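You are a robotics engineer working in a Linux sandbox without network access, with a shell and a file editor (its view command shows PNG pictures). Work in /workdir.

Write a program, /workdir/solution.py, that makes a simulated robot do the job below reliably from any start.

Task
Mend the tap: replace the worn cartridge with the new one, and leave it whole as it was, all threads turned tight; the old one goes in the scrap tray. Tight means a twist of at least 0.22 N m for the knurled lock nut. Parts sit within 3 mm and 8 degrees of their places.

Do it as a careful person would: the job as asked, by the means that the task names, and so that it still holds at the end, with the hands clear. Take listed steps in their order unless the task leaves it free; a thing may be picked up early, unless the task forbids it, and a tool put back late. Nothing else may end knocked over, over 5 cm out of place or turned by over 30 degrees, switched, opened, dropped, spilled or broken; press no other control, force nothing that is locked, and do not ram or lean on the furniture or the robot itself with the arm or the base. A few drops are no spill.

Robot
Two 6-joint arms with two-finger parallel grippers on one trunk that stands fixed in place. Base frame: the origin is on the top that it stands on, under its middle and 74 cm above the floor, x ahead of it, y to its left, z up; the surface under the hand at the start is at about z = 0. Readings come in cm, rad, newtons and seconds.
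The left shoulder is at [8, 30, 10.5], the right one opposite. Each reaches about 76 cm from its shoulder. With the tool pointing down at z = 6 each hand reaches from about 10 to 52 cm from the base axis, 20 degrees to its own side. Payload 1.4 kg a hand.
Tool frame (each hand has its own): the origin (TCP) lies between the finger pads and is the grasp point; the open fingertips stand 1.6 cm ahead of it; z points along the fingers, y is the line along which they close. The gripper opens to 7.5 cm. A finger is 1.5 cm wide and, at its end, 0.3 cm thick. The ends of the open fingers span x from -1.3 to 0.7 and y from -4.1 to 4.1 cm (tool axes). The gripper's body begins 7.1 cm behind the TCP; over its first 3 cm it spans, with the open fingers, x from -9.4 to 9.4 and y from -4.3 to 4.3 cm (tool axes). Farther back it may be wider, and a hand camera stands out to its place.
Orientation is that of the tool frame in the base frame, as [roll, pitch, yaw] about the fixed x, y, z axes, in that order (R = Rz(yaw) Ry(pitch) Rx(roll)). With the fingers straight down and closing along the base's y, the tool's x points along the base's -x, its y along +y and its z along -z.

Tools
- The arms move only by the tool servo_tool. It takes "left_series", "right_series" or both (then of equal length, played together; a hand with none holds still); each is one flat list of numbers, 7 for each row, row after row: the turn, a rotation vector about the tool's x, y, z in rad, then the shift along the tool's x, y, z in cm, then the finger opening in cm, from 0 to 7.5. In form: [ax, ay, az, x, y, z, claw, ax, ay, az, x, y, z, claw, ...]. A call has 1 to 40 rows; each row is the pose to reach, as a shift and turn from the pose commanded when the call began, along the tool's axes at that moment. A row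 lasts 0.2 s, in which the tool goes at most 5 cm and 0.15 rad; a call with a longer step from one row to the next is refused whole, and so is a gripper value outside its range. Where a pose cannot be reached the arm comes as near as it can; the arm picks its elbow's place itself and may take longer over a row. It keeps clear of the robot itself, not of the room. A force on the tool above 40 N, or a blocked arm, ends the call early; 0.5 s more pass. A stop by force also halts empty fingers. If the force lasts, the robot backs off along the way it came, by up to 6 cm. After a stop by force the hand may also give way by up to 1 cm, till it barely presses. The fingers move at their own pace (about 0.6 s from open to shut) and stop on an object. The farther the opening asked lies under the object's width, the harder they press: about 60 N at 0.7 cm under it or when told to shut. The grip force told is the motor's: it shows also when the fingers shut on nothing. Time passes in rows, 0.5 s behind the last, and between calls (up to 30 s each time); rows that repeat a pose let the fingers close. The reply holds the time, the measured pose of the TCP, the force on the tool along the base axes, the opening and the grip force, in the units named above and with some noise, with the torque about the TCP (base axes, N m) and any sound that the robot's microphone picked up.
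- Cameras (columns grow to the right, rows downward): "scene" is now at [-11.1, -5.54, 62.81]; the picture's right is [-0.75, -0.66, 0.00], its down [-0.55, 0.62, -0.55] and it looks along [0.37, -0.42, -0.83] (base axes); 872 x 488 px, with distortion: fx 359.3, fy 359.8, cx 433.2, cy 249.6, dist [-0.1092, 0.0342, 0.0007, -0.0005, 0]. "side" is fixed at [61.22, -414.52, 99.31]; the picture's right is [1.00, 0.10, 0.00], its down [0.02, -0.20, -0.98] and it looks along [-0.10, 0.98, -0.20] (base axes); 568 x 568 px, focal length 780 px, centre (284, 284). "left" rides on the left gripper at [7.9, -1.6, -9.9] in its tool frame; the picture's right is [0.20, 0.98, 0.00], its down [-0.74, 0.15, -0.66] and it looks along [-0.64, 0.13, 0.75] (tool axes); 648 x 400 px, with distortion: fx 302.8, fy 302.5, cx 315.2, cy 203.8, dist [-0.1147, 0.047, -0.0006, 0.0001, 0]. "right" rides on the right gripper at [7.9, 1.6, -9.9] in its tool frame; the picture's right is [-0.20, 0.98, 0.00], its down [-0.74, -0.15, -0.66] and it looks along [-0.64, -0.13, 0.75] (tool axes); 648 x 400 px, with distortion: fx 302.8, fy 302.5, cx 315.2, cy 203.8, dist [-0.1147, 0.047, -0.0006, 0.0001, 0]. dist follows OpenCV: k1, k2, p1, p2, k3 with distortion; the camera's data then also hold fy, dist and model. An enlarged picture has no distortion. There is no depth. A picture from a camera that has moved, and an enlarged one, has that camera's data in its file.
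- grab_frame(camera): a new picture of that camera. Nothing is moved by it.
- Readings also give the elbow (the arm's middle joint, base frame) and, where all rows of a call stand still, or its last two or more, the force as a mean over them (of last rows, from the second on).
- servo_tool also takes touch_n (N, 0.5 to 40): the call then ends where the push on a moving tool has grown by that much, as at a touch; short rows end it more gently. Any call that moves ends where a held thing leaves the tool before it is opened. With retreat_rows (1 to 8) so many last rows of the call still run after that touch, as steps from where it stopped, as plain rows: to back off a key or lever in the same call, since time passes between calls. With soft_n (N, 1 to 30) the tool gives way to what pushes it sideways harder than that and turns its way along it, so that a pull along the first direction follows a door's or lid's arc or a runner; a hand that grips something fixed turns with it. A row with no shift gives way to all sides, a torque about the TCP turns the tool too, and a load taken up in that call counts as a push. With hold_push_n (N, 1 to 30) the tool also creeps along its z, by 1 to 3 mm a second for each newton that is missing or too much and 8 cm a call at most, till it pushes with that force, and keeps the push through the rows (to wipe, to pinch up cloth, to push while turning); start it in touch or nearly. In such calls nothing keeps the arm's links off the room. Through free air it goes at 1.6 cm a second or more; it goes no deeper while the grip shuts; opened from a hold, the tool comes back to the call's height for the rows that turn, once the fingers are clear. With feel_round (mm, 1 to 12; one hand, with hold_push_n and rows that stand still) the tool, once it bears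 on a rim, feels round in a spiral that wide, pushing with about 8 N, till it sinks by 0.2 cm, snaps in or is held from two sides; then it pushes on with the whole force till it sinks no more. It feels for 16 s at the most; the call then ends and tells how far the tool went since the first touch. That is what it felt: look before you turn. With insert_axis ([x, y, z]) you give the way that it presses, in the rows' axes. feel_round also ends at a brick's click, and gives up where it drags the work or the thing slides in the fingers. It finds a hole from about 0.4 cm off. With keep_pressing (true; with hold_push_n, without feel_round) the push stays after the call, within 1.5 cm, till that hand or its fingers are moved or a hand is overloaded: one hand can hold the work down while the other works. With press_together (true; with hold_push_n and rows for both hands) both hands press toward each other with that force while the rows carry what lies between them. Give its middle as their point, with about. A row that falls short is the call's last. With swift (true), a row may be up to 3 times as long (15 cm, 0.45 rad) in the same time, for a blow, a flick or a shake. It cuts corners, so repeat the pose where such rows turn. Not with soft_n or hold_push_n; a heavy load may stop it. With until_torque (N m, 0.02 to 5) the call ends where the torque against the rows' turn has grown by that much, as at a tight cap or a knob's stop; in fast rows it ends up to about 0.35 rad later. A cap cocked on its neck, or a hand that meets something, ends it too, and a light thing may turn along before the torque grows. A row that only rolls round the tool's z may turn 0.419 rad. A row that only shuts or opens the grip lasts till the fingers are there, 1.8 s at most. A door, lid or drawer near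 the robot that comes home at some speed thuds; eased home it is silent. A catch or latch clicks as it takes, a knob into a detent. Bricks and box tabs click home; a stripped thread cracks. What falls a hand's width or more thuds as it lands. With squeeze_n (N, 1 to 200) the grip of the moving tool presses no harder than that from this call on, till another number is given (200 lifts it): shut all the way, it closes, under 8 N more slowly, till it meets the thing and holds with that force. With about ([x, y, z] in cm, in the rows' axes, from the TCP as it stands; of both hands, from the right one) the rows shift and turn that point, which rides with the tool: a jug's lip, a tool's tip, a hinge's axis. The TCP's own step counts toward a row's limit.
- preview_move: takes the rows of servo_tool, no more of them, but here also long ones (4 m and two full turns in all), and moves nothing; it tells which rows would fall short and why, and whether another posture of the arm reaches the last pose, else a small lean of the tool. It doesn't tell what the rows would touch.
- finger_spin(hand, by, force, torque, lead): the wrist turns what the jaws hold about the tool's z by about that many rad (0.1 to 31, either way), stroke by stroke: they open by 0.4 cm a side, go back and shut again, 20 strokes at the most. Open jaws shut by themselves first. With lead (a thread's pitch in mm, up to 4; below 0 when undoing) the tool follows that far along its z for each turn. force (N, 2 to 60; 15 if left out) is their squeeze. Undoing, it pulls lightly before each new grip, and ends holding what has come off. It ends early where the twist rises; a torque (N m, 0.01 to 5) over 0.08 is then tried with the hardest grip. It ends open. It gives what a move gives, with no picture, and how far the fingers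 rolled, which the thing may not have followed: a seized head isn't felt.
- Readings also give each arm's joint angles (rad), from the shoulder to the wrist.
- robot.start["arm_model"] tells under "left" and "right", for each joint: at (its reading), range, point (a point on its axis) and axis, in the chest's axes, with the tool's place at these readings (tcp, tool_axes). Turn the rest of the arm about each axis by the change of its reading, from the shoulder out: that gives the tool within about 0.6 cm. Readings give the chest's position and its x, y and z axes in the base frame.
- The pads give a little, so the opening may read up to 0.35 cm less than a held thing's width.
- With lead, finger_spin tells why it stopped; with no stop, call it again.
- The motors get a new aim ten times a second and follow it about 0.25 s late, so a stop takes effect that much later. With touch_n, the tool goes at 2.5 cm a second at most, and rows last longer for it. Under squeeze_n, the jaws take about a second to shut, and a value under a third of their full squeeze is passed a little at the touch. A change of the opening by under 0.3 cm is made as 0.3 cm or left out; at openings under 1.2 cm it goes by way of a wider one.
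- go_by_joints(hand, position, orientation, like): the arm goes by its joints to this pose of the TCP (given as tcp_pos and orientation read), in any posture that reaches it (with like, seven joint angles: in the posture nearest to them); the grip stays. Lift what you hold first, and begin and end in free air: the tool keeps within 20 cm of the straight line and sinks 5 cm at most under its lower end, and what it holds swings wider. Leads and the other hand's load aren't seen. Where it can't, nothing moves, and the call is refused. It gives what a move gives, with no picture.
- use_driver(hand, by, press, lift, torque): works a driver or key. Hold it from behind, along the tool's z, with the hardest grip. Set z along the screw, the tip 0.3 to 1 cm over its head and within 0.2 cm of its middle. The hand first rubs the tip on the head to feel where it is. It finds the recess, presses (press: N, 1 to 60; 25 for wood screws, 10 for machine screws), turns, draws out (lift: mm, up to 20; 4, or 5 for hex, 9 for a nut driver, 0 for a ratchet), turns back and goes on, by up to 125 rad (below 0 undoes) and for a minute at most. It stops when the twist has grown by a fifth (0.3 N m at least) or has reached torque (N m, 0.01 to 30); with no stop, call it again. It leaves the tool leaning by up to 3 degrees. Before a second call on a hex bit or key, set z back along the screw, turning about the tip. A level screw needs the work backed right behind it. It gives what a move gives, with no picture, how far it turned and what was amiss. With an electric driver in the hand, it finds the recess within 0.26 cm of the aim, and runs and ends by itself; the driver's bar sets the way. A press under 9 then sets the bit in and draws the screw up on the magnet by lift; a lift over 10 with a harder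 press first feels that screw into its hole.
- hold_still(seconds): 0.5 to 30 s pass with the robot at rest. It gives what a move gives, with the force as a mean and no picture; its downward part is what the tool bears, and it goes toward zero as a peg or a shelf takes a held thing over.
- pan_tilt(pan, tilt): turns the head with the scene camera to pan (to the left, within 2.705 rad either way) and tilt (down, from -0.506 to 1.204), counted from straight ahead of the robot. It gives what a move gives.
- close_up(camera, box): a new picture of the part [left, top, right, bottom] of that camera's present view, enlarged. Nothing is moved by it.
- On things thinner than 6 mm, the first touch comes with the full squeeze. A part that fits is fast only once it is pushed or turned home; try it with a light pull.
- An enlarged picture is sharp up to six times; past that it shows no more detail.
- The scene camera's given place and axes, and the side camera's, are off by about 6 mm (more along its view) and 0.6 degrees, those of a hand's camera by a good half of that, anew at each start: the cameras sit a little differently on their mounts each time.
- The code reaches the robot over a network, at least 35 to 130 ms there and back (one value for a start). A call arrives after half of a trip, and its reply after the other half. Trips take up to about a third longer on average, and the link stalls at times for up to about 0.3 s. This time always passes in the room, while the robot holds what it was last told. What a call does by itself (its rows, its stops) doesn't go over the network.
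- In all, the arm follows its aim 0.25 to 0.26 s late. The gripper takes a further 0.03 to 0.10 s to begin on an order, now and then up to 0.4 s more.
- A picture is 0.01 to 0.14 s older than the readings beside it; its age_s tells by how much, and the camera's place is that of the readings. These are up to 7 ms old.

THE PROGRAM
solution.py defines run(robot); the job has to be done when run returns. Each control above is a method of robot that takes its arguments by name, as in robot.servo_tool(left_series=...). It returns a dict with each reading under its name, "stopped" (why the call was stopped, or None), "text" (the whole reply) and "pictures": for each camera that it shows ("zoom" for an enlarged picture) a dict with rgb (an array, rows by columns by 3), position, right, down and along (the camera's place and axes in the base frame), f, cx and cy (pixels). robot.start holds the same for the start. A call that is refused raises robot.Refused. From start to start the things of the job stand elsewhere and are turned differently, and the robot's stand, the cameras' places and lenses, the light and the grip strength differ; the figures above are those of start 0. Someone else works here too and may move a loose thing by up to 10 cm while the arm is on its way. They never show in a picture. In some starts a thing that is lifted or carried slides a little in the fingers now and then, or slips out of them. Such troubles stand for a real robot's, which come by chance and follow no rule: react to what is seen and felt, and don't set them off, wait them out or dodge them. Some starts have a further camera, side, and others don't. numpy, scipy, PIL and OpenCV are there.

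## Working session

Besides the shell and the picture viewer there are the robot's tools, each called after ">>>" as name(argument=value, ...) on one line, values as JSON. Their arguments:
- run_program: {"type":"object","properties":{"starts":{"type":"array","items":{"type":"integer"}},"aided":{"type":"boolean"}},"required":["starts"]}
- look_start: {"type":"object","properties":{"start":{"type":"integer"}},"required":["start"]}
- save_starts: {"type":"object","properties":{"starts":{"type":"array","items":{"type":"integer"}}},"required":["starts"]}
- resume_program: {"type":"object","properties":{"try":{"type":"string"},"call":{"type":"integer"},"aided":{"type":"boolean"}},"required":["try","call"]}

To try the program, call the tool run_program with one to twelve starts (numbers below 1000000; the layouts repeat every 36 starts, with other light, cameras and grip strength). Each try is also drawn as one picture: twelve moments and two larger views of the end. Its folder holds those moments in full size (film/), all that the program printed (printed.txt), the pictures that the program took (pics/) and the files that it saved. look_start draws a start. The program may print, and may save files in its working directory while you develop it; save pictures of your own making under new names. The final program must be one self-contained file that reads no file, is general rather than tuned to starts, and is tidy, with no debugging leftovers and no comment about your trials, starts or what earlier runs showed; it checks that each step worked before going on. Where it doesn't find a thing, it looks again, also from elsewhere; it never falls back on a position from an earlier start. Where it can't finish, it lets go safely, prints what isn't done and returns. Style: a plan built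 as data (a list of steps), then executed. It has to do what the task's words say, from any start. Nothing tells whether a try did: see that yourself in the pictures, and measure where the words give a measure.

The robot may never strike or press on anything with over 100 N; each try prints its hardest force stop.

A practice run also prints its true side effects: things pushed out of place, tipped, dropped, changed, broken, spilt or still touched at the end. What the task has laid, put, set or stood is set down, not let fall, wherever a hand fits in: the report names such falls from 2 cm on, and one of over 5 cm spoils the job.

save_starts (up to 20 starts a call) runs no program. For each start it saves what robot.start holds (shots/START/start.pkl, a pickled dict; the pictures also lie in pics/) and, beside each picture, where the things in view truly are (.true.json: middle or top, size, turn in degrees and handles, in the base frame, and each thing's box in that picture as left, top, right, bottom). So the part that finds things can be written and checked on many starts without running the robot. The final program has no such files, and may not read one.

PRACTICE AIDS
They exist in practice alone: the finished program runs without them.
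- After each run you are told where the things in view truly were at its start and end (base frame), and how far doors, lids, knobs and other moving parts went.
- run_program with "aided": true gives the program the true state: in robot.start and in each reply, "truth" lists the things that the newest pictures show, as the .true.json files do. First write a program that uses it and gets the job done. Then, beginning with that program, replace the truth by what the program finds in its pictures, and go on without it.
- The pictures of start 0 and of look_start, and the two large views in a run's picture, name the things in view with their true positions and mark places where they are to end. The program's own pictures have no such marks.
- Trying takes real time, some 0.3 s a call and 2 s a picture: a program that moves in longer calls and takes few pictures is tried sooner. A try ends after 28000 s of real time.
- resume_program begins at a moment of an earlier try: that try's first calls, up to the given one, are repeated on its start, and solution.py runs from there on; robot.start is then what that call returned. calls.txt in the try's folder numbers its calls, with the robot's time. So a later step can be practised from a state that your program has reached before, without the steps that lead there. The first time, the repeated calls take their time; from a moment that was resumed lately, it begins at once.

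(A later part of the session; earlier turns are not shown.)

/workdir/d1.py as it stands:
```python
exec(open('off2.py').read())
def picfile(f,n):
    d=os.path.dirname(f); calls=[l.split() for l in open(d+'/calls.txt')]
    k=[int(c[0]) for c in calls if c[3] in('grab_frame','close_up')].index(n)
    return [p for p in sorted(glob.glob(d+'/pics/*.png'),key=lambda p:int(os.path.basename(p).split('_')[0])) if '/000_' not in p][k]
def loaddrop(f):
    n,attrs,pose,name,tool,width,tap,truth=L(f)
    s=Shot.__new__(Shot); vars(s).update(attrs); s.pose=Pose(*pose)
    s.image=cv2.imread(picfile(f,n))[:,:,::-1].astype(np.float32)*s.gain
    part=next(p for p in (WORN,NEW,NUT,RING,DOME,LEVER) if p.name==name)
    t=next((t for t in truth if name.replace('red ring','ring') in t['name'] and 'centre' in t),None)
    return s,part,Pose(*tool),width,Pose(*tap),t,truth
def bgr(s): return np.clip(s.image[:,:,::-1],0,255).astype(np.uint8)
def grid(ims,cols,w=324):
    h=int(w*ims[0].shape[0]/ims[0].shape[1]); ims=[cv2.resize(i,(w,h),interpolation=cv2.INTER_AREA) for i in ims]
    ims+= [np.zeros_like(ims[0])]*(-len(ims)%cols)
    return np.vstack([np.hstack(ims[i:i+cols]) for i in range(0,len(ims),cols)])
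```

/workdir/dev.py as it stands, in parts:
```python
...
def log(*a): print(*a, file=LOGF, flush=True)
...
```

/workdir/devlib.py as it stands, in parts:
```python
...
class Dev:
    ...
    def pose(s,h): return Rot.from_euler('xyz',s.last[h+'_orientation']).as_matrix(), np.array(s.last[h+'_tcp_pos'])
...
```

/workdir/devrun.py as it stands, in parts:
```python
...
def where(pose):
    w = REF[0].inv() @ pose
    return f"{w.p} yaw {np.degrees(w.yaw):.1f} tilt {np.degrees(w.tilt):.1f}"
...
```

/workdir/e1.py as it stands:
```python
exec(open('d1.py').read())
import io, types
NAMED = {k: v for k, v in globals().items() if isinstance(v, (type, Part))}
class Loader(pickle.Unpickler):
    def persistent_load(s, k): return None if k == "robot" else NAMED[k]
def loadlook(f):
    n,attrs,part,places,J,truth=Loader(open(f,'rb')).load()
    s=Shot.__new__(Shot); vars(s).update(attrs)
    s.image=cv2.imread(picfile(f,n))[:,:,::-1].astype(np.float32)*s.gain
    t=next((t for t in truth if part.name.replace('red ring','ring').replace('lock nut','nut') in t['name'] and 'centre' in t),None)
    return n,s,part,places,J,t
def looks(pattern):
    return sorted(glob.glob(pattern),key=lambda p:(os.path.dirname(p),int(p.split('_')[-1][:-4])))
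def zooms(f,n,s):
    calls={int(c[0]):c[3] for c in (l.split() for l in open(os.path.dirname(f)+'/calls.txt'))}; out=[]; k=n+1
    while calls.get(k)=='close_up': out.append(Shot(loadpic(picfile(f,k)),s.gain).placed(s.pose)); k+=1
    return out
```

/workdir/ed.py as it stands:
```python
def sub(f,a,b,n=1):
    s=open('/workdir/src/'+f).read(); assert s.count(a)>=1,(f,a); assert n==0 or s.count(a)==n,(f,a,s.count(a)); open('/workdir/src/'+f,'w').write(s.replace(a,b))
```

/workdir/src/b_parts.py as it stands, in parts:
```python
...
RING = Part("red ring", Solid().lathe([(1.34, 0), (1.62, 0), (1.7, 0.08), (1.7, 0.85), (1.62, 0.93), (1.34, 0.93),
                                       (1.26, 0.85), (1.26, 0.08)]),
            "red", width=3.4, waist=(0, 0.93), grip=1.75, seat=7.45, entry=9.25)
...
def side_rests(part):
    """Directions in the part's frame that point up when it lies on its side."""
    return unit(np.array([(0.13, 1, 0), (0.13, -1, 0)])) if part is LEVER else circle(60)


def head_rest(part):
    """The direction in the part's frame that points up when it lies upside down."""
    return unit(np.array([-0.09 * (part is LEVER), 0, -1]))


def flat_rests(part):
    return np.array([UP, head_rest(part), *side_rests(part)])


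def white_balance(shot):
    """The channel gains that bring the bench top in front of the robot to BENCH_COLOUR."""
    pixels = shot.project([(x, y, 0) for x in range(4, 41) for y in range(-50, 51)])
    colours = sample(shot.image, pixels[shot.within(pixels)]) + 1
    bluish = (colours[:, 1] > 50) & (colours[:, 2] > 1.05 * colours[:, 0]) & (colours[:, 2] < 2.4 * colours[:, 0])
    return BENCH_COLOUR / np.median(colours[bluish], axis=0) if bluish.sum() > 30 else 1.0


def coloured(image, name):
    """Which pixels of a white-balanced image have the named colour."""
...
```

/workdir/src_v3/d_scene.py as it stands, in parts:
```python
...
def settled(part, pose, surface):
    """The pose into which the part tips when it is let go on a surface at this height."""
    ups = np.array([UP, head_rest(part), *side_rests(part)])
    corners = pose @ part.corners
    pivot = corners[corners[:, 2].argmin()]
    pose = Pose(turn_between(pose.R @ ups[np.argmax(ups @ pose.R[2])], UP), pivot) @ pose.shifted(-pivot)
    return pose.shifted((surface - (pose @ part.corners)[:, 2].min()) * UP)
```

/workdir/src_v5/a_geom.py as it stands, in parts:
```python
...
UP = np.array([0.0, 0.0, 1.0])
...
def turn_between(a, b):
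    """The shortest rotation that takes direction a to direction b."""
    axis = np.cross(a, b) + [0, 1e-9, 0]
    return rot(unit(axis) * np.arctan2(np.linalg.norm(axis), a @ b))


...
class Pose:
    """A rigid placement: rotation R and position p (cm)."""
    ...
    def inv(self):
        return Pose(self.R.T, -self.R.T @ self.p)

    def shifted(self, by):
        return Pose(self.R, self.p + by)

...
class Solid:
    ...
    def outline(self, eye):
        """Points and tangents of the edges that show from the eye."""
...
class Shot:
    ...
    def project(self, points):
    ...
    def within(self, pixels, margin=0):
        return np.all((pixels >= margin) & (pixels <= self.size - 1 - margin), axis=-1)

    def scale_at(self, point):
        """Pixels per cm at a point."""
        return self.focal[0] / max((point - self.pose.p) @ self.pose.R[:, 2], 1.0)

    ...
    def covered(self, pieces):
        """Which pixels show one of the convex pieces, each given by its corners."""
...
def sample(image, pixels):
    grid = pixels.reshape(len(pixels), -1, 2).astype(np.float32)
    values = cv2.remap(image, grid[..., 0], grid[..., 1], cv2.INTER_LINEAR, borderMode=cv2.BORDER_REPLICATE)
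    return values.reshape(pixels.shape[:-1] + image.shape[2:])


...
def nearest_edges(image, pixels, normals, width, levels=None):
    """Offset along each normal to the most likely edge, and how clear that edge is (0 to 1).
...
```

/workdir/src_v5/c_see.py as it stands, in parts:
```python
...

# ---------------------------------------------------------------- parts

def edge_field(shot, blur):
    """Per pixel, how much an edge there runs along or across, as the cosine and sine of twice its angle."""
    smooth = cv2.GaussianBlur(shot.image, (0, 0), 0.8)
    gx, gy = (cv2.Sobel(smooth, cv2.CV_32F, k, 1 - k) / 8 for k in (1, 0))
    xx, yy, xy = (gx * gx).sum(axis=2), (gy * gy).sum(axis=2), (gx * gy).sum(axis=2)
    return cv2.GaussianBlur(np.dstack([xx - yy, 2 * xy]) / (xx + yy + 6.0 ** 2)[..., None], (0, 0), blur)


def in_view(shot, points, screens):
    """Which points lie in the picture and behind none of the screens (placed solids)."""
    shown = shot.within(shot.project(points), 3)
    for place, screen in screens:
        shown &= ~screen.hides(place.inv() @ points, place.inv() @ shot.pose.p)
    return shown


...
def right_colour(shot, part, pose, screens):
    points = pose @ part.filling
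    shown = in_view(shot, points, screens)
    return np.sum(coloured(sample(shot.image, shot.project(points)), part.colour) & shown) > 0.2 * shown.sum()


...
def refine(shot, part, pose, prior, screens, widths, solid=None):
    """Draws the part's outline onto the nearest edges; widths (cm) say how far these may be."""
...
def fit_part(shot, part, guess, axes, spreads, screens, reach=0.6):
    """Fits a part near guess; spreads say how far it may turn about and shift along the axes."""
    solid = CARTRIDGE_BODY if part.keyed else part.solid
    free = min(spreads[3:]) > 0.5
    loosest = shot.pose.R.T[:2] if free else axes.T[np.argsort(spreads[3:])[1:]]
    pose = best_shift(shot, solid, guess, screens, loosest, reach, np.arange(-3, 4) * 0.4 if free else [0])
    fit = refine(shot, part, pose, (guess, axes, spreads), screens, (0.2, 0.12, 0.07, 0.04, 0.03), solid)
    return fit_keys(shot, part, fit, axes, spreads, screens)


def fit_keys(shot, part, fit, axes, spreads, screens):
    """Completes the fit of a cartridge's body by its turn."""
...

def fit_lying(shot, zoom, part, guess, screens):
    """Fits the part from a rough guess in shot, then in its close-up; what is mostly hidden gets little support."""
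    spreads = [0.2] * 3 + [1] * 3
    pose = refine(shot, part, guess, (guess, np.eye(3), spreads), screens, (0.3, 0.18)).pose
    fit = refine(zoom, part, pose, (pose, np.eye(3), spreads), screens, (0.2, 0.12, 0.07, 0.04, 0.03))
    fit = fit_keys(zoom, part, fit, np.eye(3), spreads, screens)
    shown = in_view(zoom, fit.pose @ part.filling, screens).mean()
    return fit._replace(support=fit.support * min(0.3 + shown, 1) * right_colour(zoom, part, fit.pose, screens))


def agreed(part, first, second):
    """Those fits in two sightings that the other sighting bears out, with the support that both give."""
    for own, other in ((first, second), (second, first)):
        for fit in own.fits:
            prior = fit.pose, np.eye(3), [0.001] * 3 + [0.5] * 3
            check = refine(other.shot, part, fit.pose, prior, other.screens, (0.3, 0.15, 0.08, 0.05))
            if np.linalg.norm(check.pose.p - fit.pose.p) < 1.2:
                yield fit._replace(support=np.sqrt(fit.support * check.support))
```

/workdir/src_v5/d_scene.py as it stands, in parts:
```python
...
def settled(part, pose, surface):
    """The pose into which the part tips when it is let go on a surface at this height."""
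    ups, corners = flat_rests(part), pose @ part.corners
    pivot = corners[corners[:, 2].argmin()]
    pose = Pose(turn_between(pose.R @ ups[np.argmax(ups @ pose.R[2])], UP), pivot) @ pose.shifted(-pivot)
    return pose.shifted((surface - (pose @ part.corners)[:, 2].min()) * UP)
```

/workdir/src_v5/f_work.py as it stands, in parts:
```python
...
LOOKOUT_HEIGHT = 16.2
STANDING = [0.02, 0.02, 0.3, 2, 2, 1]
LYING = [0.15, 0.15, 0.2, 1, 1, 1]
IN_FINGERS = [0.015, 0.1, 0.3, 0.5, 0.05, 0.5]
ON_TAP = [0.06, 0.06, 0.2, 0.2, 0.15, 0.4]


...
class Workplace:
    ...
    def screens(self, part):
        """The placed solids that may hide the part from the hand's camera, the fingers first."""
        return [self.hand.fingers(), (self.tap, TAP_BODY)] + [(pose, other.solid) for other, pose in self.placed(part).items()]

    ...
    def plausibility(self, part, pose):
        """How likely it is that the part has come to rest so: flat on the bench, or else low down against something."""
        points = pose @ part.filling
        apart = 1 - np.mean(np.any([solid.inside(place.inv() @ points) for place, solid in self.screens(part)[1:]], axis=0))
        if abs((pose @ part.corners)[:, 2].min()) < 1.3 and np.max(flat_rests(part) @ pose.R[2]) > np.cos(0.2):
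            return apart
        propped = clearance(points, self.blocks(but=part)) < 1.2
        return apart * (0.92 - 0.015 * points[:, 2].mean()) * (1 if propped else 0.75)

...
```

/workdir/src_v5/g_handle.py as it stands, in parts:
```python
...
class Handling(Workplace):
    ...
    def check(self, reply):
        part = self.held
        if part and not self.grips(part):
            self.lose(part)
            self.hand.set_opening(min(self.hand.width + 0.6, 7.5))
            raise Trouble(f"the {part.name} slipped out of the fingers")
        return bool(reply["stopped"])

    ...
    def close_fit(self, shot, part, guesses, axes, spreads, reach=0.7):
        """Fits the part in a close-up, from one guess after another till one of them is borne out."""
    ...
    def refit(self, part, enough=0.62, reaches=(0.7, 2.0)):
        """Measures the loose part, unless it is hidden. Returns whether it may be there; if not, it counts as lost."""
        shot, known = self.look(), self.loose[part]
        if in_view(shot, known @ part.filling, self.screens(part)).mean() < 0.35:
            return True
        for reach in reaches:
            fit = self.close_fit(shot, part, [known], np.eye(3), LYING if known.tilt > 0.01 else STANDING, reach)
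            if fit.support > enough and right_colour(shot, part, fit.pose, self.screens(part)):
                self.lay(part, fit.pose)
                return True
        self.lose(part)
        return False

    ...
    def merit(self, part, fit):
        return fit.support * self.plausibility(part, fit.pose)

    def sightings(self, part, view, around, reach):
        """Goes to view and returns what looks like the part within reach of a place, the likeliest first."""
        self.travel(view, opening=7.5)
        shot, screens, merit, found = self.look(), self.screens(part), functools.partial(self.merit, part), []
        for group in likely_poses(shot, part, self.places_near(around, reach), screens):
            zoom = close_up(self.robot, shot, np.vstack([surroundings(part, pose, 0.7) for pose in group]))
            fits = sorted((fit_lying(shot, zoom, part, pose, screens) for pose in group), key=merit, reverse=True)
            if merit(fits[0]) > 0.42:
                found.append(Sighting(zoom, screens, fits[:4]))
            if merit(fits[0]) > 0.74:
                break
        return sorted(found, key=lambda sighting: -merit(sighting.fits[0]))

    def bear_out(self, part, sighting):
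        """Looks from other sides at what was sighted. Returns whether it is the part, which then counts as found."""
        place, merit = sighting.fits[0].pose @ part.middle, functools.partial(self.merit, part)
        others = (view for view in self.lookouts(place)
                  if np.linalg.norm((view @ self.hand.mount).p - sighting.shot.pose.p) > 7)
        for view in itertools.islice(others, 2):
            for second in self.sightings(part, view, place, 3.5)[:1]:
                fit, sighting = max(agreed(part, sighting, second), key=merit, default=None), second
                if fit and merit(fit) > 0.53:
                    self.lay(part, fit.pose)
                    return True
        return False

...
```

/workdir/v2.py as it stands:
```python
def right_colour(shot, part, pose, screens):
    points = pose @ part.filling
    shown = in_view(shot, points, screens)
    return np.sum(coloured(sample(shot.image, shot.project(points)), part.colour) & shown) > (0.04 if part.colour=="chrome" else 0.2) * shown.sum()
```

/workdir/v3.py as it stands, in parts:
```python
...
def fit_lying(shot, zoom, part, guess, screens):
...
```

View /workdir/view/b.jpg

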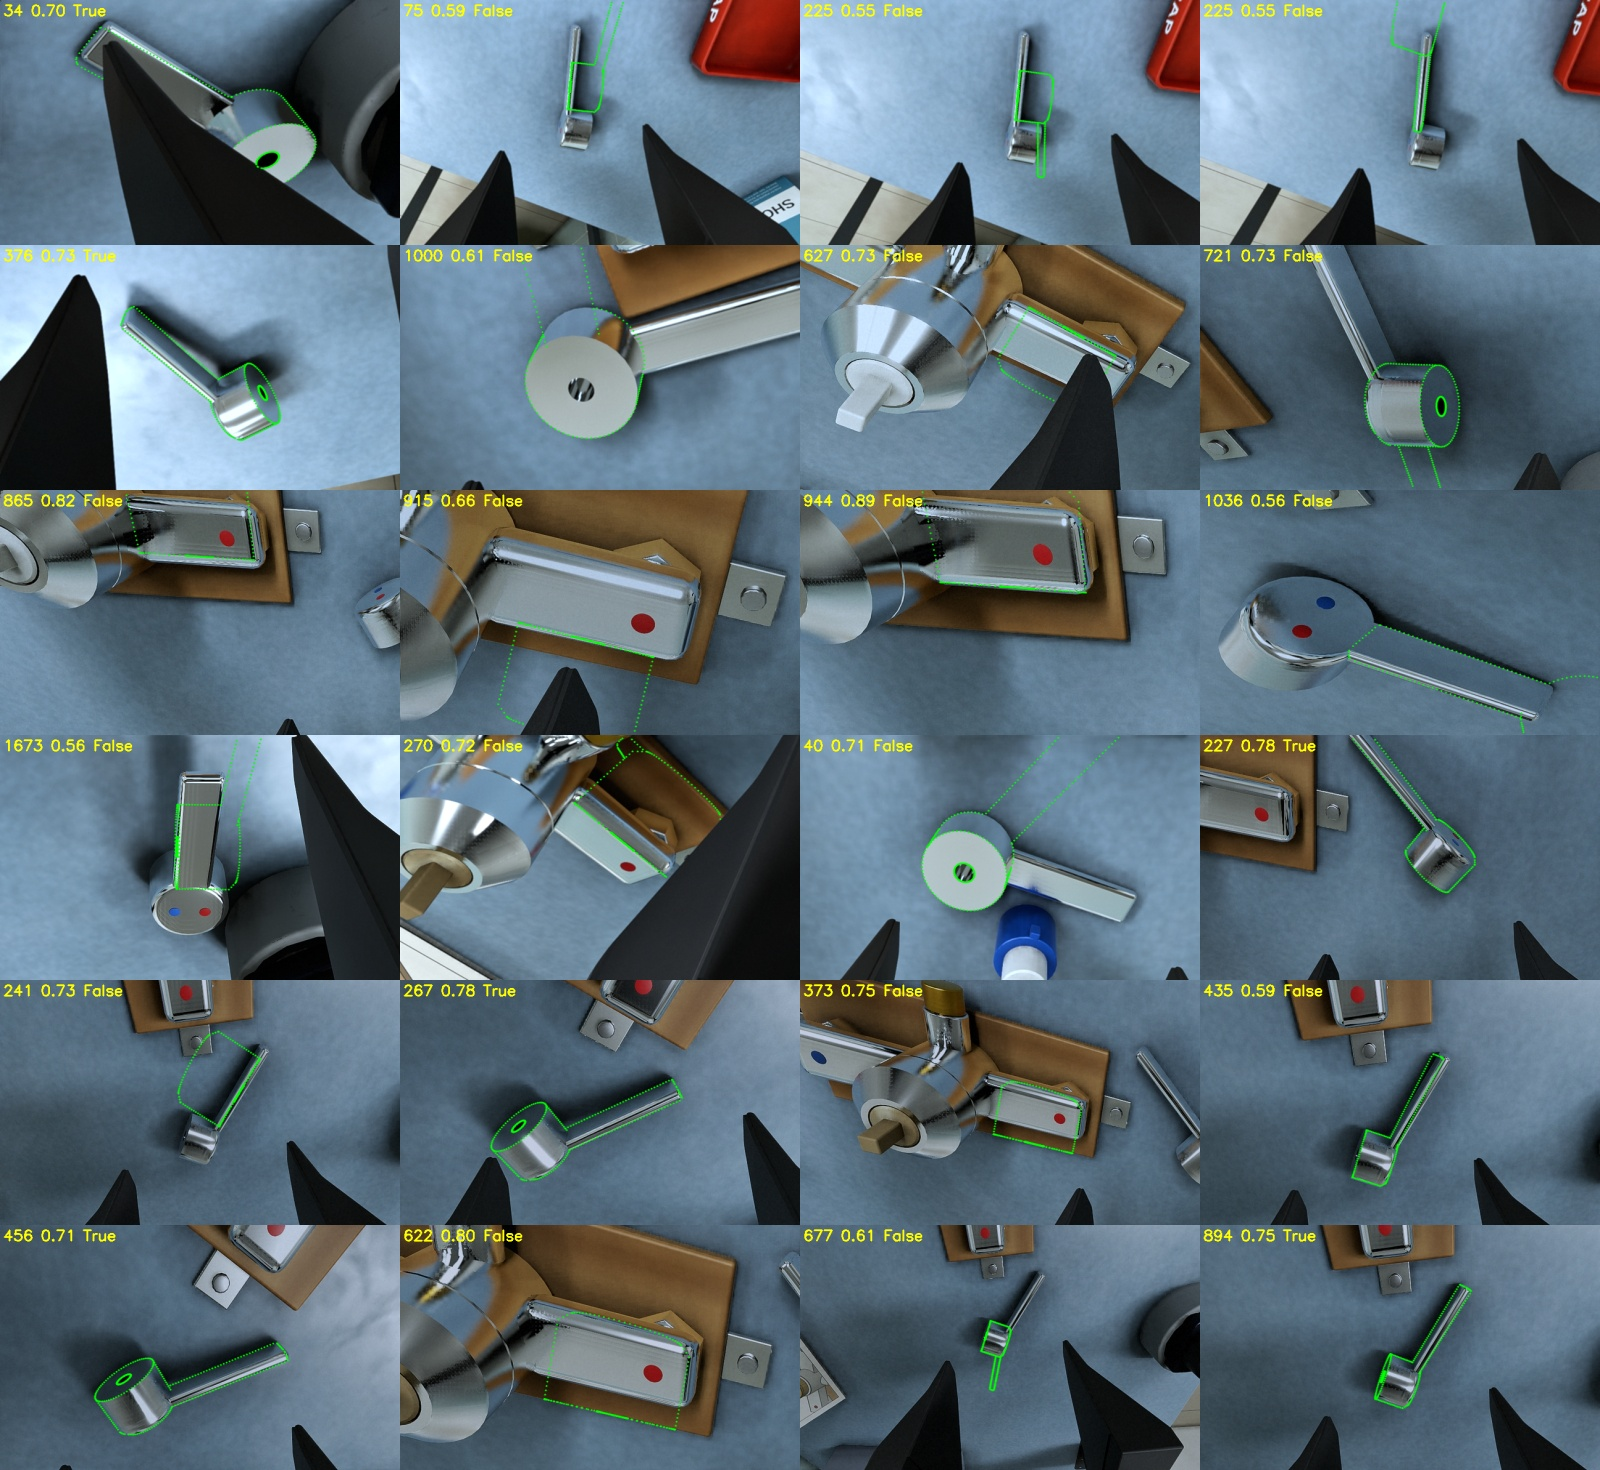

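```bash
cd /workdir && cat > e7.py <<'EOF'
# dump all second-stage fits with labels
exec(open('e1.py').read()); exec(open('v3.py').read())
half=int(sys.argv[1]); out=[]
for f,name,c,yaw,tilt,groups in L(f'groups{half}.pkl'):
    n,s,part,places,J,t=loadlook(f); c=np.array(c); c=c+(J.tap.p-min([(23.5,-10,0),(23.5,-20,0),(13.5,10,0)],key=lambda q:np.linalg.norm(J.tap.p-q)))
    Z=zooms(f,n,s); screens=J.screens(part); rows=[]
    for g in groups:
        g=[Pose(*p) for p in g]; m=g[0]@part.pinch
        zs=[k for k,z in enumerate(Z) if z.within(z.project(g[0]@part.filling),3).mean()>0.8]
        if not zs: continue
        k=min(zs,key=lambda k:np.linalg.norm(Z[k].project(m)-Z[k].size/2))
        for p in g:
            b=fit_lying(s,Z[k],part,p,screens); err=np.linalg.norm(b.pose@part.middle-c); dt=abs(np.degrees(b.pose.tilt)-tilt)
            if part is RING: dt=min(dt,abs(180-np.degrees(b.pose.tilt)-tilt))
            if b.support>0.2: rows.append((k,b.pose.R,b.pose.p,b.support,J.plausibility(part,b.pose),err,dt))
    out.append((f,name,tilt,rows))
pickle.dump(out,open(f'fits{half}.pkl','wb'))
EOF
(timeout 570 python3 e7.py 0 & timeout 570 python3 e7.py 1; wait); ls -la fits?.pkl
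```

```text
-rw-r--r-- 1 agent agent 658377 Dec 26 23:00 fits0.pkl
-rw-r--r-- 1 agent agent 691241 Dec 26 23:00 fits1.pkl
```

```bash
cd /workdir && cat > e8.py <<'EOF'
exec(open('e1.py').read())
half=int(sys.argv[1]); out=[]
for f,name,tilt,rows in L(f'fits{half}.pkl'):
    n,s,part,places,J,t=loadlook(f); Z=zooms(f,n,s); screens=J.screens(part); R=[]; cov={}
    for k,Rm,p,sup,pl,err,dt in rows:
        z=Z[k]; pose=Pose(Rm,p)
        if k not in cov: cov[k]=z.covered([place@piece for place,solid in screens[1:] for piece in solid.pieces])
        points,tangents=part.solid.outline(pose.inv()@z.pose.p)
        pixels,normals=z.normals(pose@points,tangents@pose.R.T); scale=z.scale_at(pose.p)
        a=np.unique(np.round(pixels/(0.15*scale)),axis=0,return_index=True)[1]
        points,pixels,normals=points[a],pixels[a],normals[a]
        w=max(0.03*scale,0.9); off,clear=nearest_edges(z.image,pixels,normals,w)
        R.append(dict(k=k,sup=sup,pl=pl,err=err,dt=dt,points=points,pixels=pixels,clear=clear*(np.abs(off)<w),shown=in_view(z,pose@points,screens),known=sample(np.float32(cov[k]),pixels)>0.5,
                      over=sample(np.float32(cov[k]),z.project(pose@part.filling)).mean()))
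    out.append((f,name,tilt,R))
pickle.dump(out,open(f'feat{half}.pkl','wb'))
EOF
(timeout 570 python3 e8.py 0 & timeout 570 python3 e8.py 1; wait)
cat > e9.py <<'EOF'
import pickle,numpy as np,sys
np.set_printoptions(precision=2,suppress=True,linewidth=200)
D=pickle.load(open('feat0.pkl','rb'))+pickle.load(open('feat1.pkl','rb'))
def groups(r,n):
    u=r['pixels']-r['pixels'].mean(0); ax=np.linalg.svd(u,full_matrices=False)[2]
    return u@ax.T
def borne(r,hid=0.3,soft=1): return np.where(r['shown'],r['clear']**soft,hid)
def thirds(r,n=3,**k):
    b=borne(r,**k); o=np.argsort(groups(r,n)[:,0]); return np.array([x.mean() for x in np.array_split(b[o],n)])
def quads(r,n=2,**k):
    b=borne(r,**k); u=groups(r,n); o=np.argsort(u[:,0])
    return np.array([y.mean() for x in np.array_split(o,n) for y in np.array_split(b[x[np.argsort(u[x,1])]],2)])
gm=lambda v:np.exp(np.log(v+1e-3).mean())
S={'old':lambda r:r['sup'],'thin':lambda r:borne(r).mean(),'gm3':lambda r:gm(thirds(r)),'min3':lambda r:thirds(r).min(),'gm4':lambda r:gm(quads(r)),'gm6':lambda r:gm(quads(r,3)),
   'gm6soft':lambda r:gm(quads(r,3,soft=.6)),'gm4over':lambda r:gm(quads(r))*(1-.3*r['over']),'gm6over':lambda r:gm(quads(r,3))*(1-.3*r['over']),
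   'mix':lambda r:np.sqrt(r['sup']*gm(quads(r,3)))*(1-.3*r['over']),'mix4':lambda r:np.sqrt(r['sup']*gm(quads(r,2)))*(1-.3*r['over']),'oldover':lambda r:r['sup']*(1-.3*r['over'])}
for names in (['lever'],['dome'],['lock nut','red ring'],['worn cartridge','new cartridge']):
    print(names)
    for key,fn in S.items():
        G=[];B=[];top=0;has=0
        for f,name,tilt,R in D:
            if name not in names or not R: continue
            g=[fn(r)*r['pl'] for r in R if r['err']<1.2 and r['dt']<12]; b=[fn(r)*r['pl'] for r in R if r['err']>2 or r['dt']>30]
            if g: G.append(max(g)); has+=1; top+=max(g)>max(b,default=0)
            if b: B.append(max(b))
        print(f'  {key:8s} top {top}/{has} good',np.percentile(G,[10,25,50,75]),'bad',np.percentile(B,[50,75,90,97,100]),'good over bad97',np.mean(np.array(G)>np.percentile(B,97)).round(2))
EOF
python3 e9.py
```

```text
['lever']
  old      top 142/166 good [0.39 0.55 0.72 0.78] bad [0.44 0.52 0.58 0.64 0.73] good over bad97 0.65
  thin     top 152/166 good [0.38 0.5  0.69 0.76] bad [0.39 0.46 0.51 0.55 0.62] good over bad97 0.68
  gm3      top 153/166 good [0.37 0.48 0.68 0.75] bad [0.36 0.42 0.47 0.51 0.55] good over bad97 0.72
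  min3     top 149/166 good [0.28 0.36 0.58 0.68] bad [0.28 0.31 0.37 0.4  0.46] good over bad97 0.68
  gm4      top 155/166 good [0.34 0.46 0.67 0.74] bad [0.34 0.4  0.45 0.49 0.6 ] good over bad97 0.7
  gm6      top 156/166 good [0.33 0.44 0.66 0.74] bad [0.33 0.4  0.46 0.48 0.54] good over bad97 0.7
  gm6soft  top 156/166 good [0.38 0.49 0.7  0.77] bad [0.38 0.44 0.49 0.52 0.58] good over bad97 0.72
  gm4over  top 157/166 good [0.34 0.46 0.67 0.74] bad [0.33 0.38 0.44 0.48 0.6 ] good over bad97 0.73
  gm6over  top 158/166 good [0.33 0.44 0.66 0.74] bad [0.32 0.37 0.45 0.48 0.54] good over bad97 0.7
  mix      top 157/166 good [0.36 0.49 0.69 0.75] bad [0.36 0.4  0.47 0.52 0.63] good over bad97 0.72
  mix4     top 155/166 good [0.36 0.5  0.69 0.76] bad [0.37 0.4  0.47 0.52 0.66] good over bad97 0.73
  oldover  top 146/166 good [0.39 0.55 0.72 0.78] bad [0.43 0.49 0.55 0.61 0.73] good over bad97 0.67
['dome']
  old      top 50/57 good [0.49 0.72 0.82 0.85] bad [0.47 0.59 0.65 0.69 0.7 ] good over bad97 0.75
  thin     top 53/57 good [0.5  0.7  0.81 0.84] bad [0.42 0.47 0.5  0.52 0.54] good over bad97 0.86
  gm3      top 54/57 good [0.5  0.67 0.81 0.84] bad [0.42 0.46 0.5  0.51 0.54] good over bad97 0.86
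  min3     top 54/57 good [0.44 0.6  0.77 0.8 ] bad [0.36 0.4  0.44 0.47 0.5 ] good over bad97 0.88
  gm4      top 54/57 good [0.5  0.67 0.81 0.84] bad [0.39 0.44 0.48 0.49 0.54] good over bad97 0.91
  gm6      top 54/57 good [0.5  0.66 0.81 0.84] bad [0.4  0.42 0.47 0.49 0.53] good over bad97 0.89
  gm6soft  top 52/57 good [0.51 0.68 0.82 0.86] bad [0.43 0.48 0.52 0.54 0.57] good over bad97 0.82
  gm4over  top 54/57 good [0.5  0.67 0.81 0.84] bad [0.39 0.44 0.48 0.49 0.54] good over bad97 0.91
  gm6over  top 54/57 good [0.5  0.66 0.81 0.84] bad [0.39 0.42 0.47 0.49 0.53] good over bad97 0.89
  mix      top 53/57 good [0.49 0.71 0.81 0.84] bad [0.41 0.46 0.49 0.52 0.57] good over bad97 0.86
  mix4     top 51/57 good [0.49 0.72 0.81 0.84] bad [0.42 0.46 0.5  0.54 0.58] good over bad97 0.81
  oldover  top 50/57 good [0.49 0.72 0.82 0.85] bad [0.46 0.57 0.64 0.69 0.69] good over bad97 0.75
['lock nut', 'red ring']
  old      top 52/53 good [0.71 0.76 0.81 0.88] bad [0.36 0.48 0.55 0.64 0.74] good over bad97 0.96
  thin     top 52/53 good [0.7  0.75 0.79 0.87] bad [0.33 0.42 0.54 0.64 0.74] good over bad97 0.92
  gm3      top 52/53 good [0.64 0.72 0.79 0.86] bad [0.33 0.41 0.52 0.64 0.74] good over bad97 0.89
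  min3     top 52/53 good [0.38 0.58 0.75 0.83] bad [0.27 0.34 0.45 0.57 0.65] good over bad97 0.75
  gm4      top 52/53 good [0.66 0.73 0.79 0.86] bad [0.32 0.41 0.53 0.64 0.74] good over bad97 0.91
  gm6      top 53/53 good [0.61 0.72 0.79 0.86] bad [0.31 0.39 0.52 0.63 0.74] good over bad97 0.85
  gm6soft  top 52/53 good [0.68 0.75 0.83 0.91] bad [0.36 0.43 0.55 0.66 0.76] good over bad97 0.91
  gm4over  top 52/53 good [0.66 0.73 0.79 0.86] bad [0.31 0.41 0.53 0.64 0.74] good over bad97 0.91
  gm6over  top 53/53 good [0.61 0.7  0.79 0.86] bad [0.3  0.39 0.52 0.63 0.74] good over bad97 0.85
  mix      top 52/53 good [0.66 0.75 0.8  0.87] bad [0.3  0.42 0.53 0.64 0.74] good over bad97 0.92
  mix4     top 52/53 good [0.68 0.75 0.8  0.87] bad [0.31 0.42 0.53 0.64 0.74] good over bad97 0.94
  oldover  top 52/53 good [0.71 0.76 0.81 0.88] bad [0.34 0.47 0.55 0.64 0.74] good over bad97 0.96
['worn cartridge', 'new cartridge']
  old      top 33/34 good [0.58 0.69 0.78 0.83] bad [0.38 0.42 0.48 0.51 0.52] good over bad97 0.97
  thin     top 33/34 good [0.59 0.71 0.77 0.85] bad [0.35 0.39 0.46 0.52 0.59] good over bad97 0.97
  gm3      top 33/34 good [0.57 0.71 0.77 0.85] bad [0.34 0.37 0.44 0.51 0.59] good over bad97 0.97
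  min3     top 32/34 good [0.47 0.61 0.7  0.78] bad [0.27 0.29 0.36 0.44 0.55] good over bad97 0.91
  gm4      top 33/34 good [0.55 0.71 0.76 0.85] bad [0.33 0.37 0.4  0.48 0.58] good over bad97 0.97
  gm6      top 33/34 good [0.54 0.69 0.76 0.85] bad [0.32 0.36 0.4  0.48 0.56] good over bad97 0.97
  gm6soft  top 33/34 good [0.58 0.74 0.81 0.88] bad [0.36 0.42 0.46 0.51 0.59] good over bad97 0.97
  gm4over  top 33/34 good [0.54 0.69 0.76 0.85] bad [0.32 0.35 0.4  0.48 0.58] good over bad97 0.97
  gm6over  top 33/34 good [0.52 0.68 0.75 0.85] bad [0.29 0.35 0.4  0.48 0.56] good over bad97 0.97
  mix      top 33/34 good [0.54 0.68 0.76 0.84] bad [0.32 0.37 0.42 0.49 0.52] good over bad97 0.97
  mix4     top 33/34 good [0.55 0.68 0.76 0.84] bad [0.33 0.38 0.42 0.49 0.53] good over bad97 0.97
  oldover  top 33/34 good [0.57 0.68 0.76 0.82] bad [0.37 0.42 0.47 0.51 0.52] good over bad97 0.91
```

```bash
cd /workdir && python3 - <<'EOF'
from ed import sub
sub('c_see.py','''    points = pose @ part.filling
    shown = in_view(shot, points, screens)
    return np.sum(coloured(sample(shot.image, shot.project(points)), part.colour) & shown) > 0.2 * shown.sum()
''','''    """Whether enough of the part shows its colour; chrome may mirror the bench nearly all over."""
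    points, share = pose @ part.filling, 0.04 if part.colour == "chrome" else 0.2
    shown = in_view(shot, points, screens)
    return np.sum(coloured(sample(shot.image, shot.project(points)), part.colour) & shown) > share * shown.sum()
''')
sub('c_see.py','''def fit_lying(shot, zoom, part, guess, screens):
    """Fits the part from a rough guess in shot, then in its close-up; what is mostly hidden gets little support."""
    spreads = [0.2] * 3 + [1] * 3
    pose = refine(shot, part, guess, (guess, np.eye(3), spreads), screens, (0.3, 0.18)).pose
    fit = refine(zoom, part, pose, (pose, np.eye(3), spreads), screens, (0.2, 0.12, 0.07, 0.04, 0.03))
    fit = fit_keys(zoom, part, fit, np.eye(3), spreads, screens)
    shown = in_view(zoom, fit.pose @ part.filling, screens).mean()
    return fit._replace(support=fit.support * min(0.3 + shown, 1) * right_colour(zoom, part, fit.pose, screens))
''','''def even_support(shot, part, pose, screens):
    """How well the outline follows edges all along its length; what is hidden counts as doubtful."""
    points, tangents = part.solid.outline(pose.inv() @ shot.pose.p)
    (pixels, normals), scale = shot.normals(pose @ points, tangents @ pose.R.T), shot.scale_at(pose.p)
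    apart = np.unique(np.round(pixels / (0.15 * scale)), axis=0, return_index=True)[1]
    if len(apart) < 20 or not right_colour(shot, part, pose, screens):
        return 0.0
    points, pixels, width = pose @ points[apart], pixels[apart], max(0.03 * scale, 0.9)
    offsets, clear = nearest_edges(shot.image, pixels, normals[apart], width)
    borne = np.where(in_view(shot, points, screens), clear * (np.abs(offsets) < width), 0.3)
    lengthwise = np.argsort(np.linalg.svd(pixels - pixels.mean(axis=0), full_matrices=False)[0][:, 0])
    return np.cbrt(np.prod([third.mean() for third in np.array_split(borne[lengthwise], 3)]))


def flattened(shot, part, fit, screens):
    """The fit with the part flat on the bench, which settles its distance, if the picture shows that as well."""
    middle = fit.pose @ part.middle
    pose = tipped_flat(part, fit.pose, middle)
    sight_line, height = middle - shot.pose.p, (pose @ part.corners)[:, 2].min()
    if off_flat(part, fit.pose) > 0.45 or abs(height) > 2:
        return fit
    pose = pose.shifted(-sight_line * height / sight_line[2])
    flat = refine(shot, part, pose, (pose, np.eye(3), FLAT), screens, WIDTHS)
    return flat if flat.support > fit.support - 0.05 else fit


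def fit_lying(shot, zoom, part, guess, screens):
    """Fits the part from a rough guess in shot, then in its close-up."""
    pose = refine(shot, part, guess, (guess, np.eye(3), LYING), screens, (0.3, 0.18)).pose
    fit = refine(zoom, part, pose, (pose, np.eye(3), LYING), screens, WIDTHS)
    fit = flattened(zoom, part, fit_keys(zoom, part, fit, np.eye(3), LYING, screens), screens)
    return fit._replace(support=even_support(zoom, part, fit.pose, screens))
''')
sub('c_see.py','''            check = refine(other.shot, part, fit.pose, prior, other.screens, (0.3, 0.15, 0.08, 0.05))
            if np.linalg.norm(check.pose.p - fit.pose.p) < 1.2:
                yield fit._replace(support=np.sqrt(fit.support * check.support))
''','''            check = refine(other.shot, part, fit.pose, prior, other.screens, (0.3, 0.15, 0.08, 0.05)).pose
            if np.linalg.norm(check.p - fit.pose.p) < 1.2:
                yield fit._replace(support=np.sqrt(fit.support * even_support(other.shot, part, check, other.screens)))
''')
sub('c_see.py','prior = fit.pose, np.eye(3), [0.001] * 3 + [0.5] * 3','prior = fit.pose, np.eye(3), [0.02] * 3 + [0.5] * 3')
sub('c_see.py','screens, (0.2, 0.12, 0.07, 0.04, 0.03), solid)','screens, WIDTHS, solid)')
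sub('c_see.py','''# ---------------------------------------------------------------- parts

''','''# ---------------------------------------------------------------- parts

WIDTHS = (0.2, 0.12, 0.07, 0.04, 0.03)      # how far an edge may be from the outline, round by round

# How far a part may be turned about, and shifted along, each of three axes
STANDING = [0.02, 0.02, 0.3, 2, 2, 1]
FLAT = [0.02, 0.02, 0.3, 2, 2, 0.2]
LYING = [0.2, 0.2, 0.2, 1, 1, 1]
IN_FINGERS = [0.015, 0.1, 0.3, 0.5, 0.05, 0.5]
ON_TAP = [0.06, 0.06, 0.2, 0.2, 0.15, 0.4]


''')
sub('f_work.py','''STANDING = [0.02, 0.02, 0.3, 2, 2, 1]
LYING = [0.15, 0.15, 0.2, 1, 1, 1]
IN_FINGERS = [0.015, 0.1, 0.3, 0.5, 0.05, 0.5]
ON_TAP = [0.06, 0.06, 0.2, 0.2, 0.15, 0.4]
''','')
sub('b_parts.py','''    return np.array([UP, head_rest(part), *side_rests(part)])
''','''    return np.array([UP, head_rest(part), *side_rests(part)])


def off_flat(part, pose):
    """The angle by which the part is tipped out of its nearest flat rest."""
    return np.arccos(min(np.max(flat_rests(part) @ pose.R[2]), 1))


def tipped_flat(part, pose, pivot):
    ups = flat_rests(part)
    return Pose(turn_between(pose.R @ ups[np.argmax(ups @ pose.R[2])], UP), pivot) @ pose.shifted(-pivot)
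''')
sub('d_scene.py','''    ups, corners = flat_rests(part), pose @ part.corners
    pivot = corners[corners[:, 2].argmin()]
    pose = Pose(turn_between(pose.R @ ups[np.argmax(ups @ pose.R[2])], UP), pivot) @ pose.shifted(-pivot)
''','''    corners = pose @ part.corners
    pose = tipped_flat(part, pose, corners[corners[:, 2].argmin()])
''')
sub('f_work.py','and np.max(flat_rests(part) @ pose.R[2]) > np.cos(0.2):','and off_flat(part, pose) < 0.2:')
sub('g_handle.py','''        for reach in reaches:
            fit = self.close_fit(shot, part, [known], np.eye(3), LYING if known.tilt > 0.01 else STANDING, reach)
            if fit.support > enough and right_colour''','''        spreads = STANDING if known.tilt < 0.01 else FLAT if off_flat(part, known) < 0.06 else LYING
        enough -= 0.12 * (part.colour == "chrome" and known.tilt > 0.01)
        for reach in reaches:
            fit = self.close_fit(shot, part, [known], np.eye(3), spreads, reach)
            if fit.support > enough and right_colour''')
sub('g_handle.py','if merit(fits[0]) > 0.42:','if merit(fits[0]) > 0.4:')
sub('g_handle.py','if merit(fits[0]) > 0.74:','if merit(fits[0]) > 0.68:')
sub('g_handle.py','if fit and merit(fit) > 0.53:','if fit and merit(fit) > 0.5:')
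EOF
(python3 e6.py lever 3 > o1.txt & python3 e6.py dome 2 > o2.txt; wait; cat o1.txt o2.txt); sh dl.sh 027_start46 2000 | awk '/DROP dome/{p=1} p' | head -70
```

```text
true 68 good 47.0 merit of good [0.417 0.512 0.696 0.774 0.827] of bad [0.09 0.15 0.18 0.22 0.22 0.23 0.23 0.29 0.3  0.3  0.3  0.31 0.34 0.36 0.37 0.37 0.38 0.42 0.47 0.49 0.6 ]
false 180 [0.74 0.73 0.72 0.68 0.58 0.56 0.56 0.53 0.51 0.49 0.49 0.49 0.47 0.47]
true 26 good 24.0 merit of good [0.585 0.717 0.812 0.83  0.859] of bad [0.4  0.51]
false 66 [0.51 0.51 0.48 0.47 0.45 0.44 0.43 0.42 0.41 0.41 0.4  0.4  0.4  0.39]
 DROP dome from [ 6.22 0.01 13.24] yaw 26.0 tilt 0.5 [29.67 -9.83 13.24]
 bear_out True [44.53 -9.16 1.29] [21.11 0.54 2.91] yaw -0.6 tilt 178.7 TRUE [44.5, -9.4, 1.7] yaw -137.0 tilt 180
 grasp dome at [44.08 -8.6 3.74] swivel 1.91 lean [ 0. 40.] grip angle 140
 spot dome at [32.5 -0.5 0. ] r 40 swivel 1.50 lean [ 0. -55.] part tilt 85 room 1.2
 MOVED#97 chrome dome cover [32.7, -0.6, 3.0] -> [30.1, 2.9, 1.7] -156.0 180
 fit#100 dome sup 0.33 tap [ 9.09 10.1 2.79] yaw -44.1 tilt 90.1 
 fit#101 dome sup 0.27 tap [9.37 9.64 2.92] yaw -45.4 tilt 89.9 
 bear_out True [29.89 3.14 1.56] [ 6.6 12.98 3.19] yaw 1.0 tilt 179.9 TRUE [30.1, 2.9, 1.7] yaw -156.0 tilt 180
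 grasp dome at [29.25 3.52 3.55] swivel -1.43 lean [ -0. -56.] grip angle 124
 spot dome at [ 17.5 -53. 0. ] r 26 swivel 0.60 lean [-0. 36.] part tilt 90 room 3.5
 grasp dome at [ 16.52 -52.51 3.6 ] swivel 0.64 lean [ -1. -53.] grip angle 36
 spot dome at [ 35.5 -11. 0. ] r 35 swivel 0.90 lean [-0. 30.] part tilt 6 room 2.1
 TRUTH dome TRUE [36.0, -11.5, 1.7] yaw 32.0 tilt 0
 DROP red ring from [ 0.32 -0.11 13.12] yaw -0.4 tilt 0.6 [ 23.77 -10.02 13.12]
 fit#176 sup 0.40 tap [0.22 0.02 7.91] yaw 0.1 tilt 2.3 
 bear_out True [23.82 -9.81 8.87] [0.12 0.01 8.49] yaw 2.5 tilt 34.4 TRUE [23.8, -9.9, 9.1] yaw -88.0 tilt 31
 grasp at [24.18 -9.71 10.37] swivel -0.25 lean [-7. 18.] grip angle 12
 spot at [ 38.5 -30.5 0. ] r 33 swivel 0.00 lean [ 1. -2.] part tilt 12 room 4.0
 TRUTH red ring TRUE [37.9, -31.0, 0.5] yaw -125.0 tilt 0
 DROP lock nut from [-14.29 -2.13 9.01] yaw -103.0 tilt 0.5 [ 9.19 -12.22 9.01]
 bear_out True [ 9.4 -12.23 0.59] [-14.08 -2.14 -0.18] yaw 1.0 tilt 0.0 TRUE [9.5, -12.2, 0.8] yaw -96.0 tilt 0
 TRUTH lock nut TRUE [9.5, -12.2, 0.8] yaw -96.0 tilt 0
 DROP worn cartridge from [ 0.97 -0.65 8.89] yaw -1.4 tilt 0.6 [ 24.43 -10.56 8.89]
 fit#314 sup 0.30 tap [-0.23 -0.01 2.99] yaw 82.6 tilt 5.0 
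 bear_out True [21.51 -9.1 8.91] [ 1.4 -0.59 7.77] yaw -11.1 tilt 72.6 TRUE [21.5, -9.1, 8.9] yaw -102.0 tilt 73
 grasp at [20.2 -8.54 9.98] swivel -1.37 lean [ -0. -17.] grip angle 56
 fit#346 sup 0.42 tap [ 1.04 -0.36 8.79] yaw -31.2 tilt 64.1 
 spot at [ 38.5 -24.5 0. ] r 33 swivel -1.50 lean [ 1. 50.] part tilt 6 room 1.9
 fit#350 sup 0.44 tap [ 15.19 -15.34 9.01] yaw -108.9 tilt 6.3 
 grasp at [ 39.1 -25.07 5.65] swivel -1.48 lean [ 0. -0.] grip angle 0
 spot at [ 28. -38. 0.4] r 24 swivel 0.00 lean [-0. 0.] part tilt 0 room 2.7
 TRUTH worn cartridge TRUE [27.5, -38.3, 4.2] yaw -77.0 tilt 0
 DROP lock nut from [-4.61 0.71 13.05] yaw 2.3 tilt 0.6 [18.84 -9.26 13.05]
 MOVED#432 tap lever [11.2, -0.4, 1.9] -> [11.0, 0.9, 1.2] 51.0 23
 fit#438 sup 0.54 tap [-0.32 -0.09 5.22] yaw 1.9 tilt 2.0 
 bear_out True [12.62 -3.53 1.77] [-10.73 6.24 2.48] yaw -150.6 tilt 158.3 TRUE [12.7, -3.5, 1.6] yaw -151.0 tilt 159
 grasp at [12.59 -3.07 2.93] swivel 0.35 lean [ 1. 25.] grip angle 136
459 t650 n2 [-11.04 6.91 3.42] yaw1.65 F [-1. -1.3 1.1] t8} row 2 : TOUCH
 grasp at [12.87 -3.66 3.33] swivel -0.01 lean [-8. 18.] grip angle 144
 spot at [20.5 7. 0. ] r 40 swivel -1.50 lean [ -2. -52.] part tilt 90 room 1.1
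 MOVED#476 tap lever [11.0, 1.0, 1.4] -> [10.6, 1.3, 1.9] 53.0 0
 grasp at [20.73 6.55 3.46] swivel -1.48 lean [ 4. 34.] grip angle 56
 spot at [ 34. -23. 0.] r 29 swivel 0.00 lean [ -0. -50.] part tilt 6 room 2.0
 grasp at [ 34.32 -23. 1.86] swivel -0.06 lean [ 0. -0.] grip angle 0
537 t753 n17 [-0.03 -0. 8.35] yaw0.07 F [-0.9 -0.9 0.4] t9} row 17 : TOUCH
 TRUTH lock nut TRUE [23.5, -10.0, 6.7] yaw 45.0 tilt 0
 DROP red ring from [ 2.13 -1.54 13.24] yaw -2.7 tilt 1.0 [ 25.6 -11.44 13.24]
 fit#604 sup 0.56 tap [-0.16 -0.01 7. ] yaw -0.0 tilt 1.1 
 fit#616 sup 0.52 tap [-0.13 0.02 7.02] yaw 0.1 tilt 0.2 
 bear_out True [ 30.04 -12.09 0.32] [ 6.56 -2.25 -0.14] yaw 179.2 tilt 0.0 TRUE [30.0, -12.3, 0.5] yaw -134.0 tilt 0
 grasp at [ 30. -11.99 1.82] swivel -0.42 lean [0. 8.] grip angle 8
649 t934 n18 [0.24 0.07 9.34] yaw0.08 F [-3.2 -3.6 -1.1] t9} row 18 : TOUCH
 TRUTH red ring TRUE [23.4, -10.0, 7.9] yaw -141.0 tilt 0
 DROP dome from [ 3.13 0.14 12.97] yaw 8.7 tilt 0.4 [26.58 -9.74 12.97]
 fit#676 dome sup 0.40 tap [-0. 0. 5.57] yaw 1.1 tilt 0.5 
 bear_out False TRUE [44.2, -10.8, 1.7] yaw 164.0 tilt 180
 bear_out False TRUE [44.2, -10.8, 1.7] yaw 164.0 tilt 180
 bear_out False TRUE [44.2, -10.8, 1.7] yaw 164.0 tilt 180
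 bear_out False TRUE [44.2, -10.8, 1.7] yaw 164.0 tilt 180
 bear_out True [ 44.16 -10.44 1.65] [20.69 -0.77 3.28] yaw -0.5 tilt 179.7 TRUE [44.2, -10.8, 1.7] yaw 164.0 tilt 180
 grasp dome at [43.64 -9.77 3.17] swivel -1.06 lean [ -0. -52.] grip angle 128
 spot dome at [ 37. -15.5 0. ] r 35 swivel 1.20 lean [ 1. 38.] part tilt 90 room 2.4
 MOVED#769 chrome dome cover [37.1, -16.5, 2.8] -> [37.9, -21.3, 1.7] -71.0 180
 fit#772 dome sup 0.09 tap [14.09 -5.06 2.64] yaw 91.4 tilt 88.0 
 fit#773 dome sup 0.11 tap [14.16 -5.08 3.14] yaw 91.2 tilt 87.4 
 bear_out True [ 38.13 -21.13 1.62] [ 14.53 -11.38 3.25] yaw -0.8 tilt 179.5 TRUE [37.9, -21.3, 1.7] yaw -71.0 tilt 180
 grasp dome at [ 37.37 -21.24 3.5 ] swivel 0.13 lean [ 0. -53.] grip angle 128
 spot dome at [32.5 -0.5 0. ] r 40 swivel 1.50 lean [ 2. 38.] part tilt 90 room 1.1
 MOVED#801 chrome dome cover [33.5, -1.4, 4.1] -> [36.6, -4.7, 1.7] 53.0 180
 fit#804 dome sup 0.07 tap [ 9.25 10.53 4.44] yaw 132.6 tilt 90.9 
```

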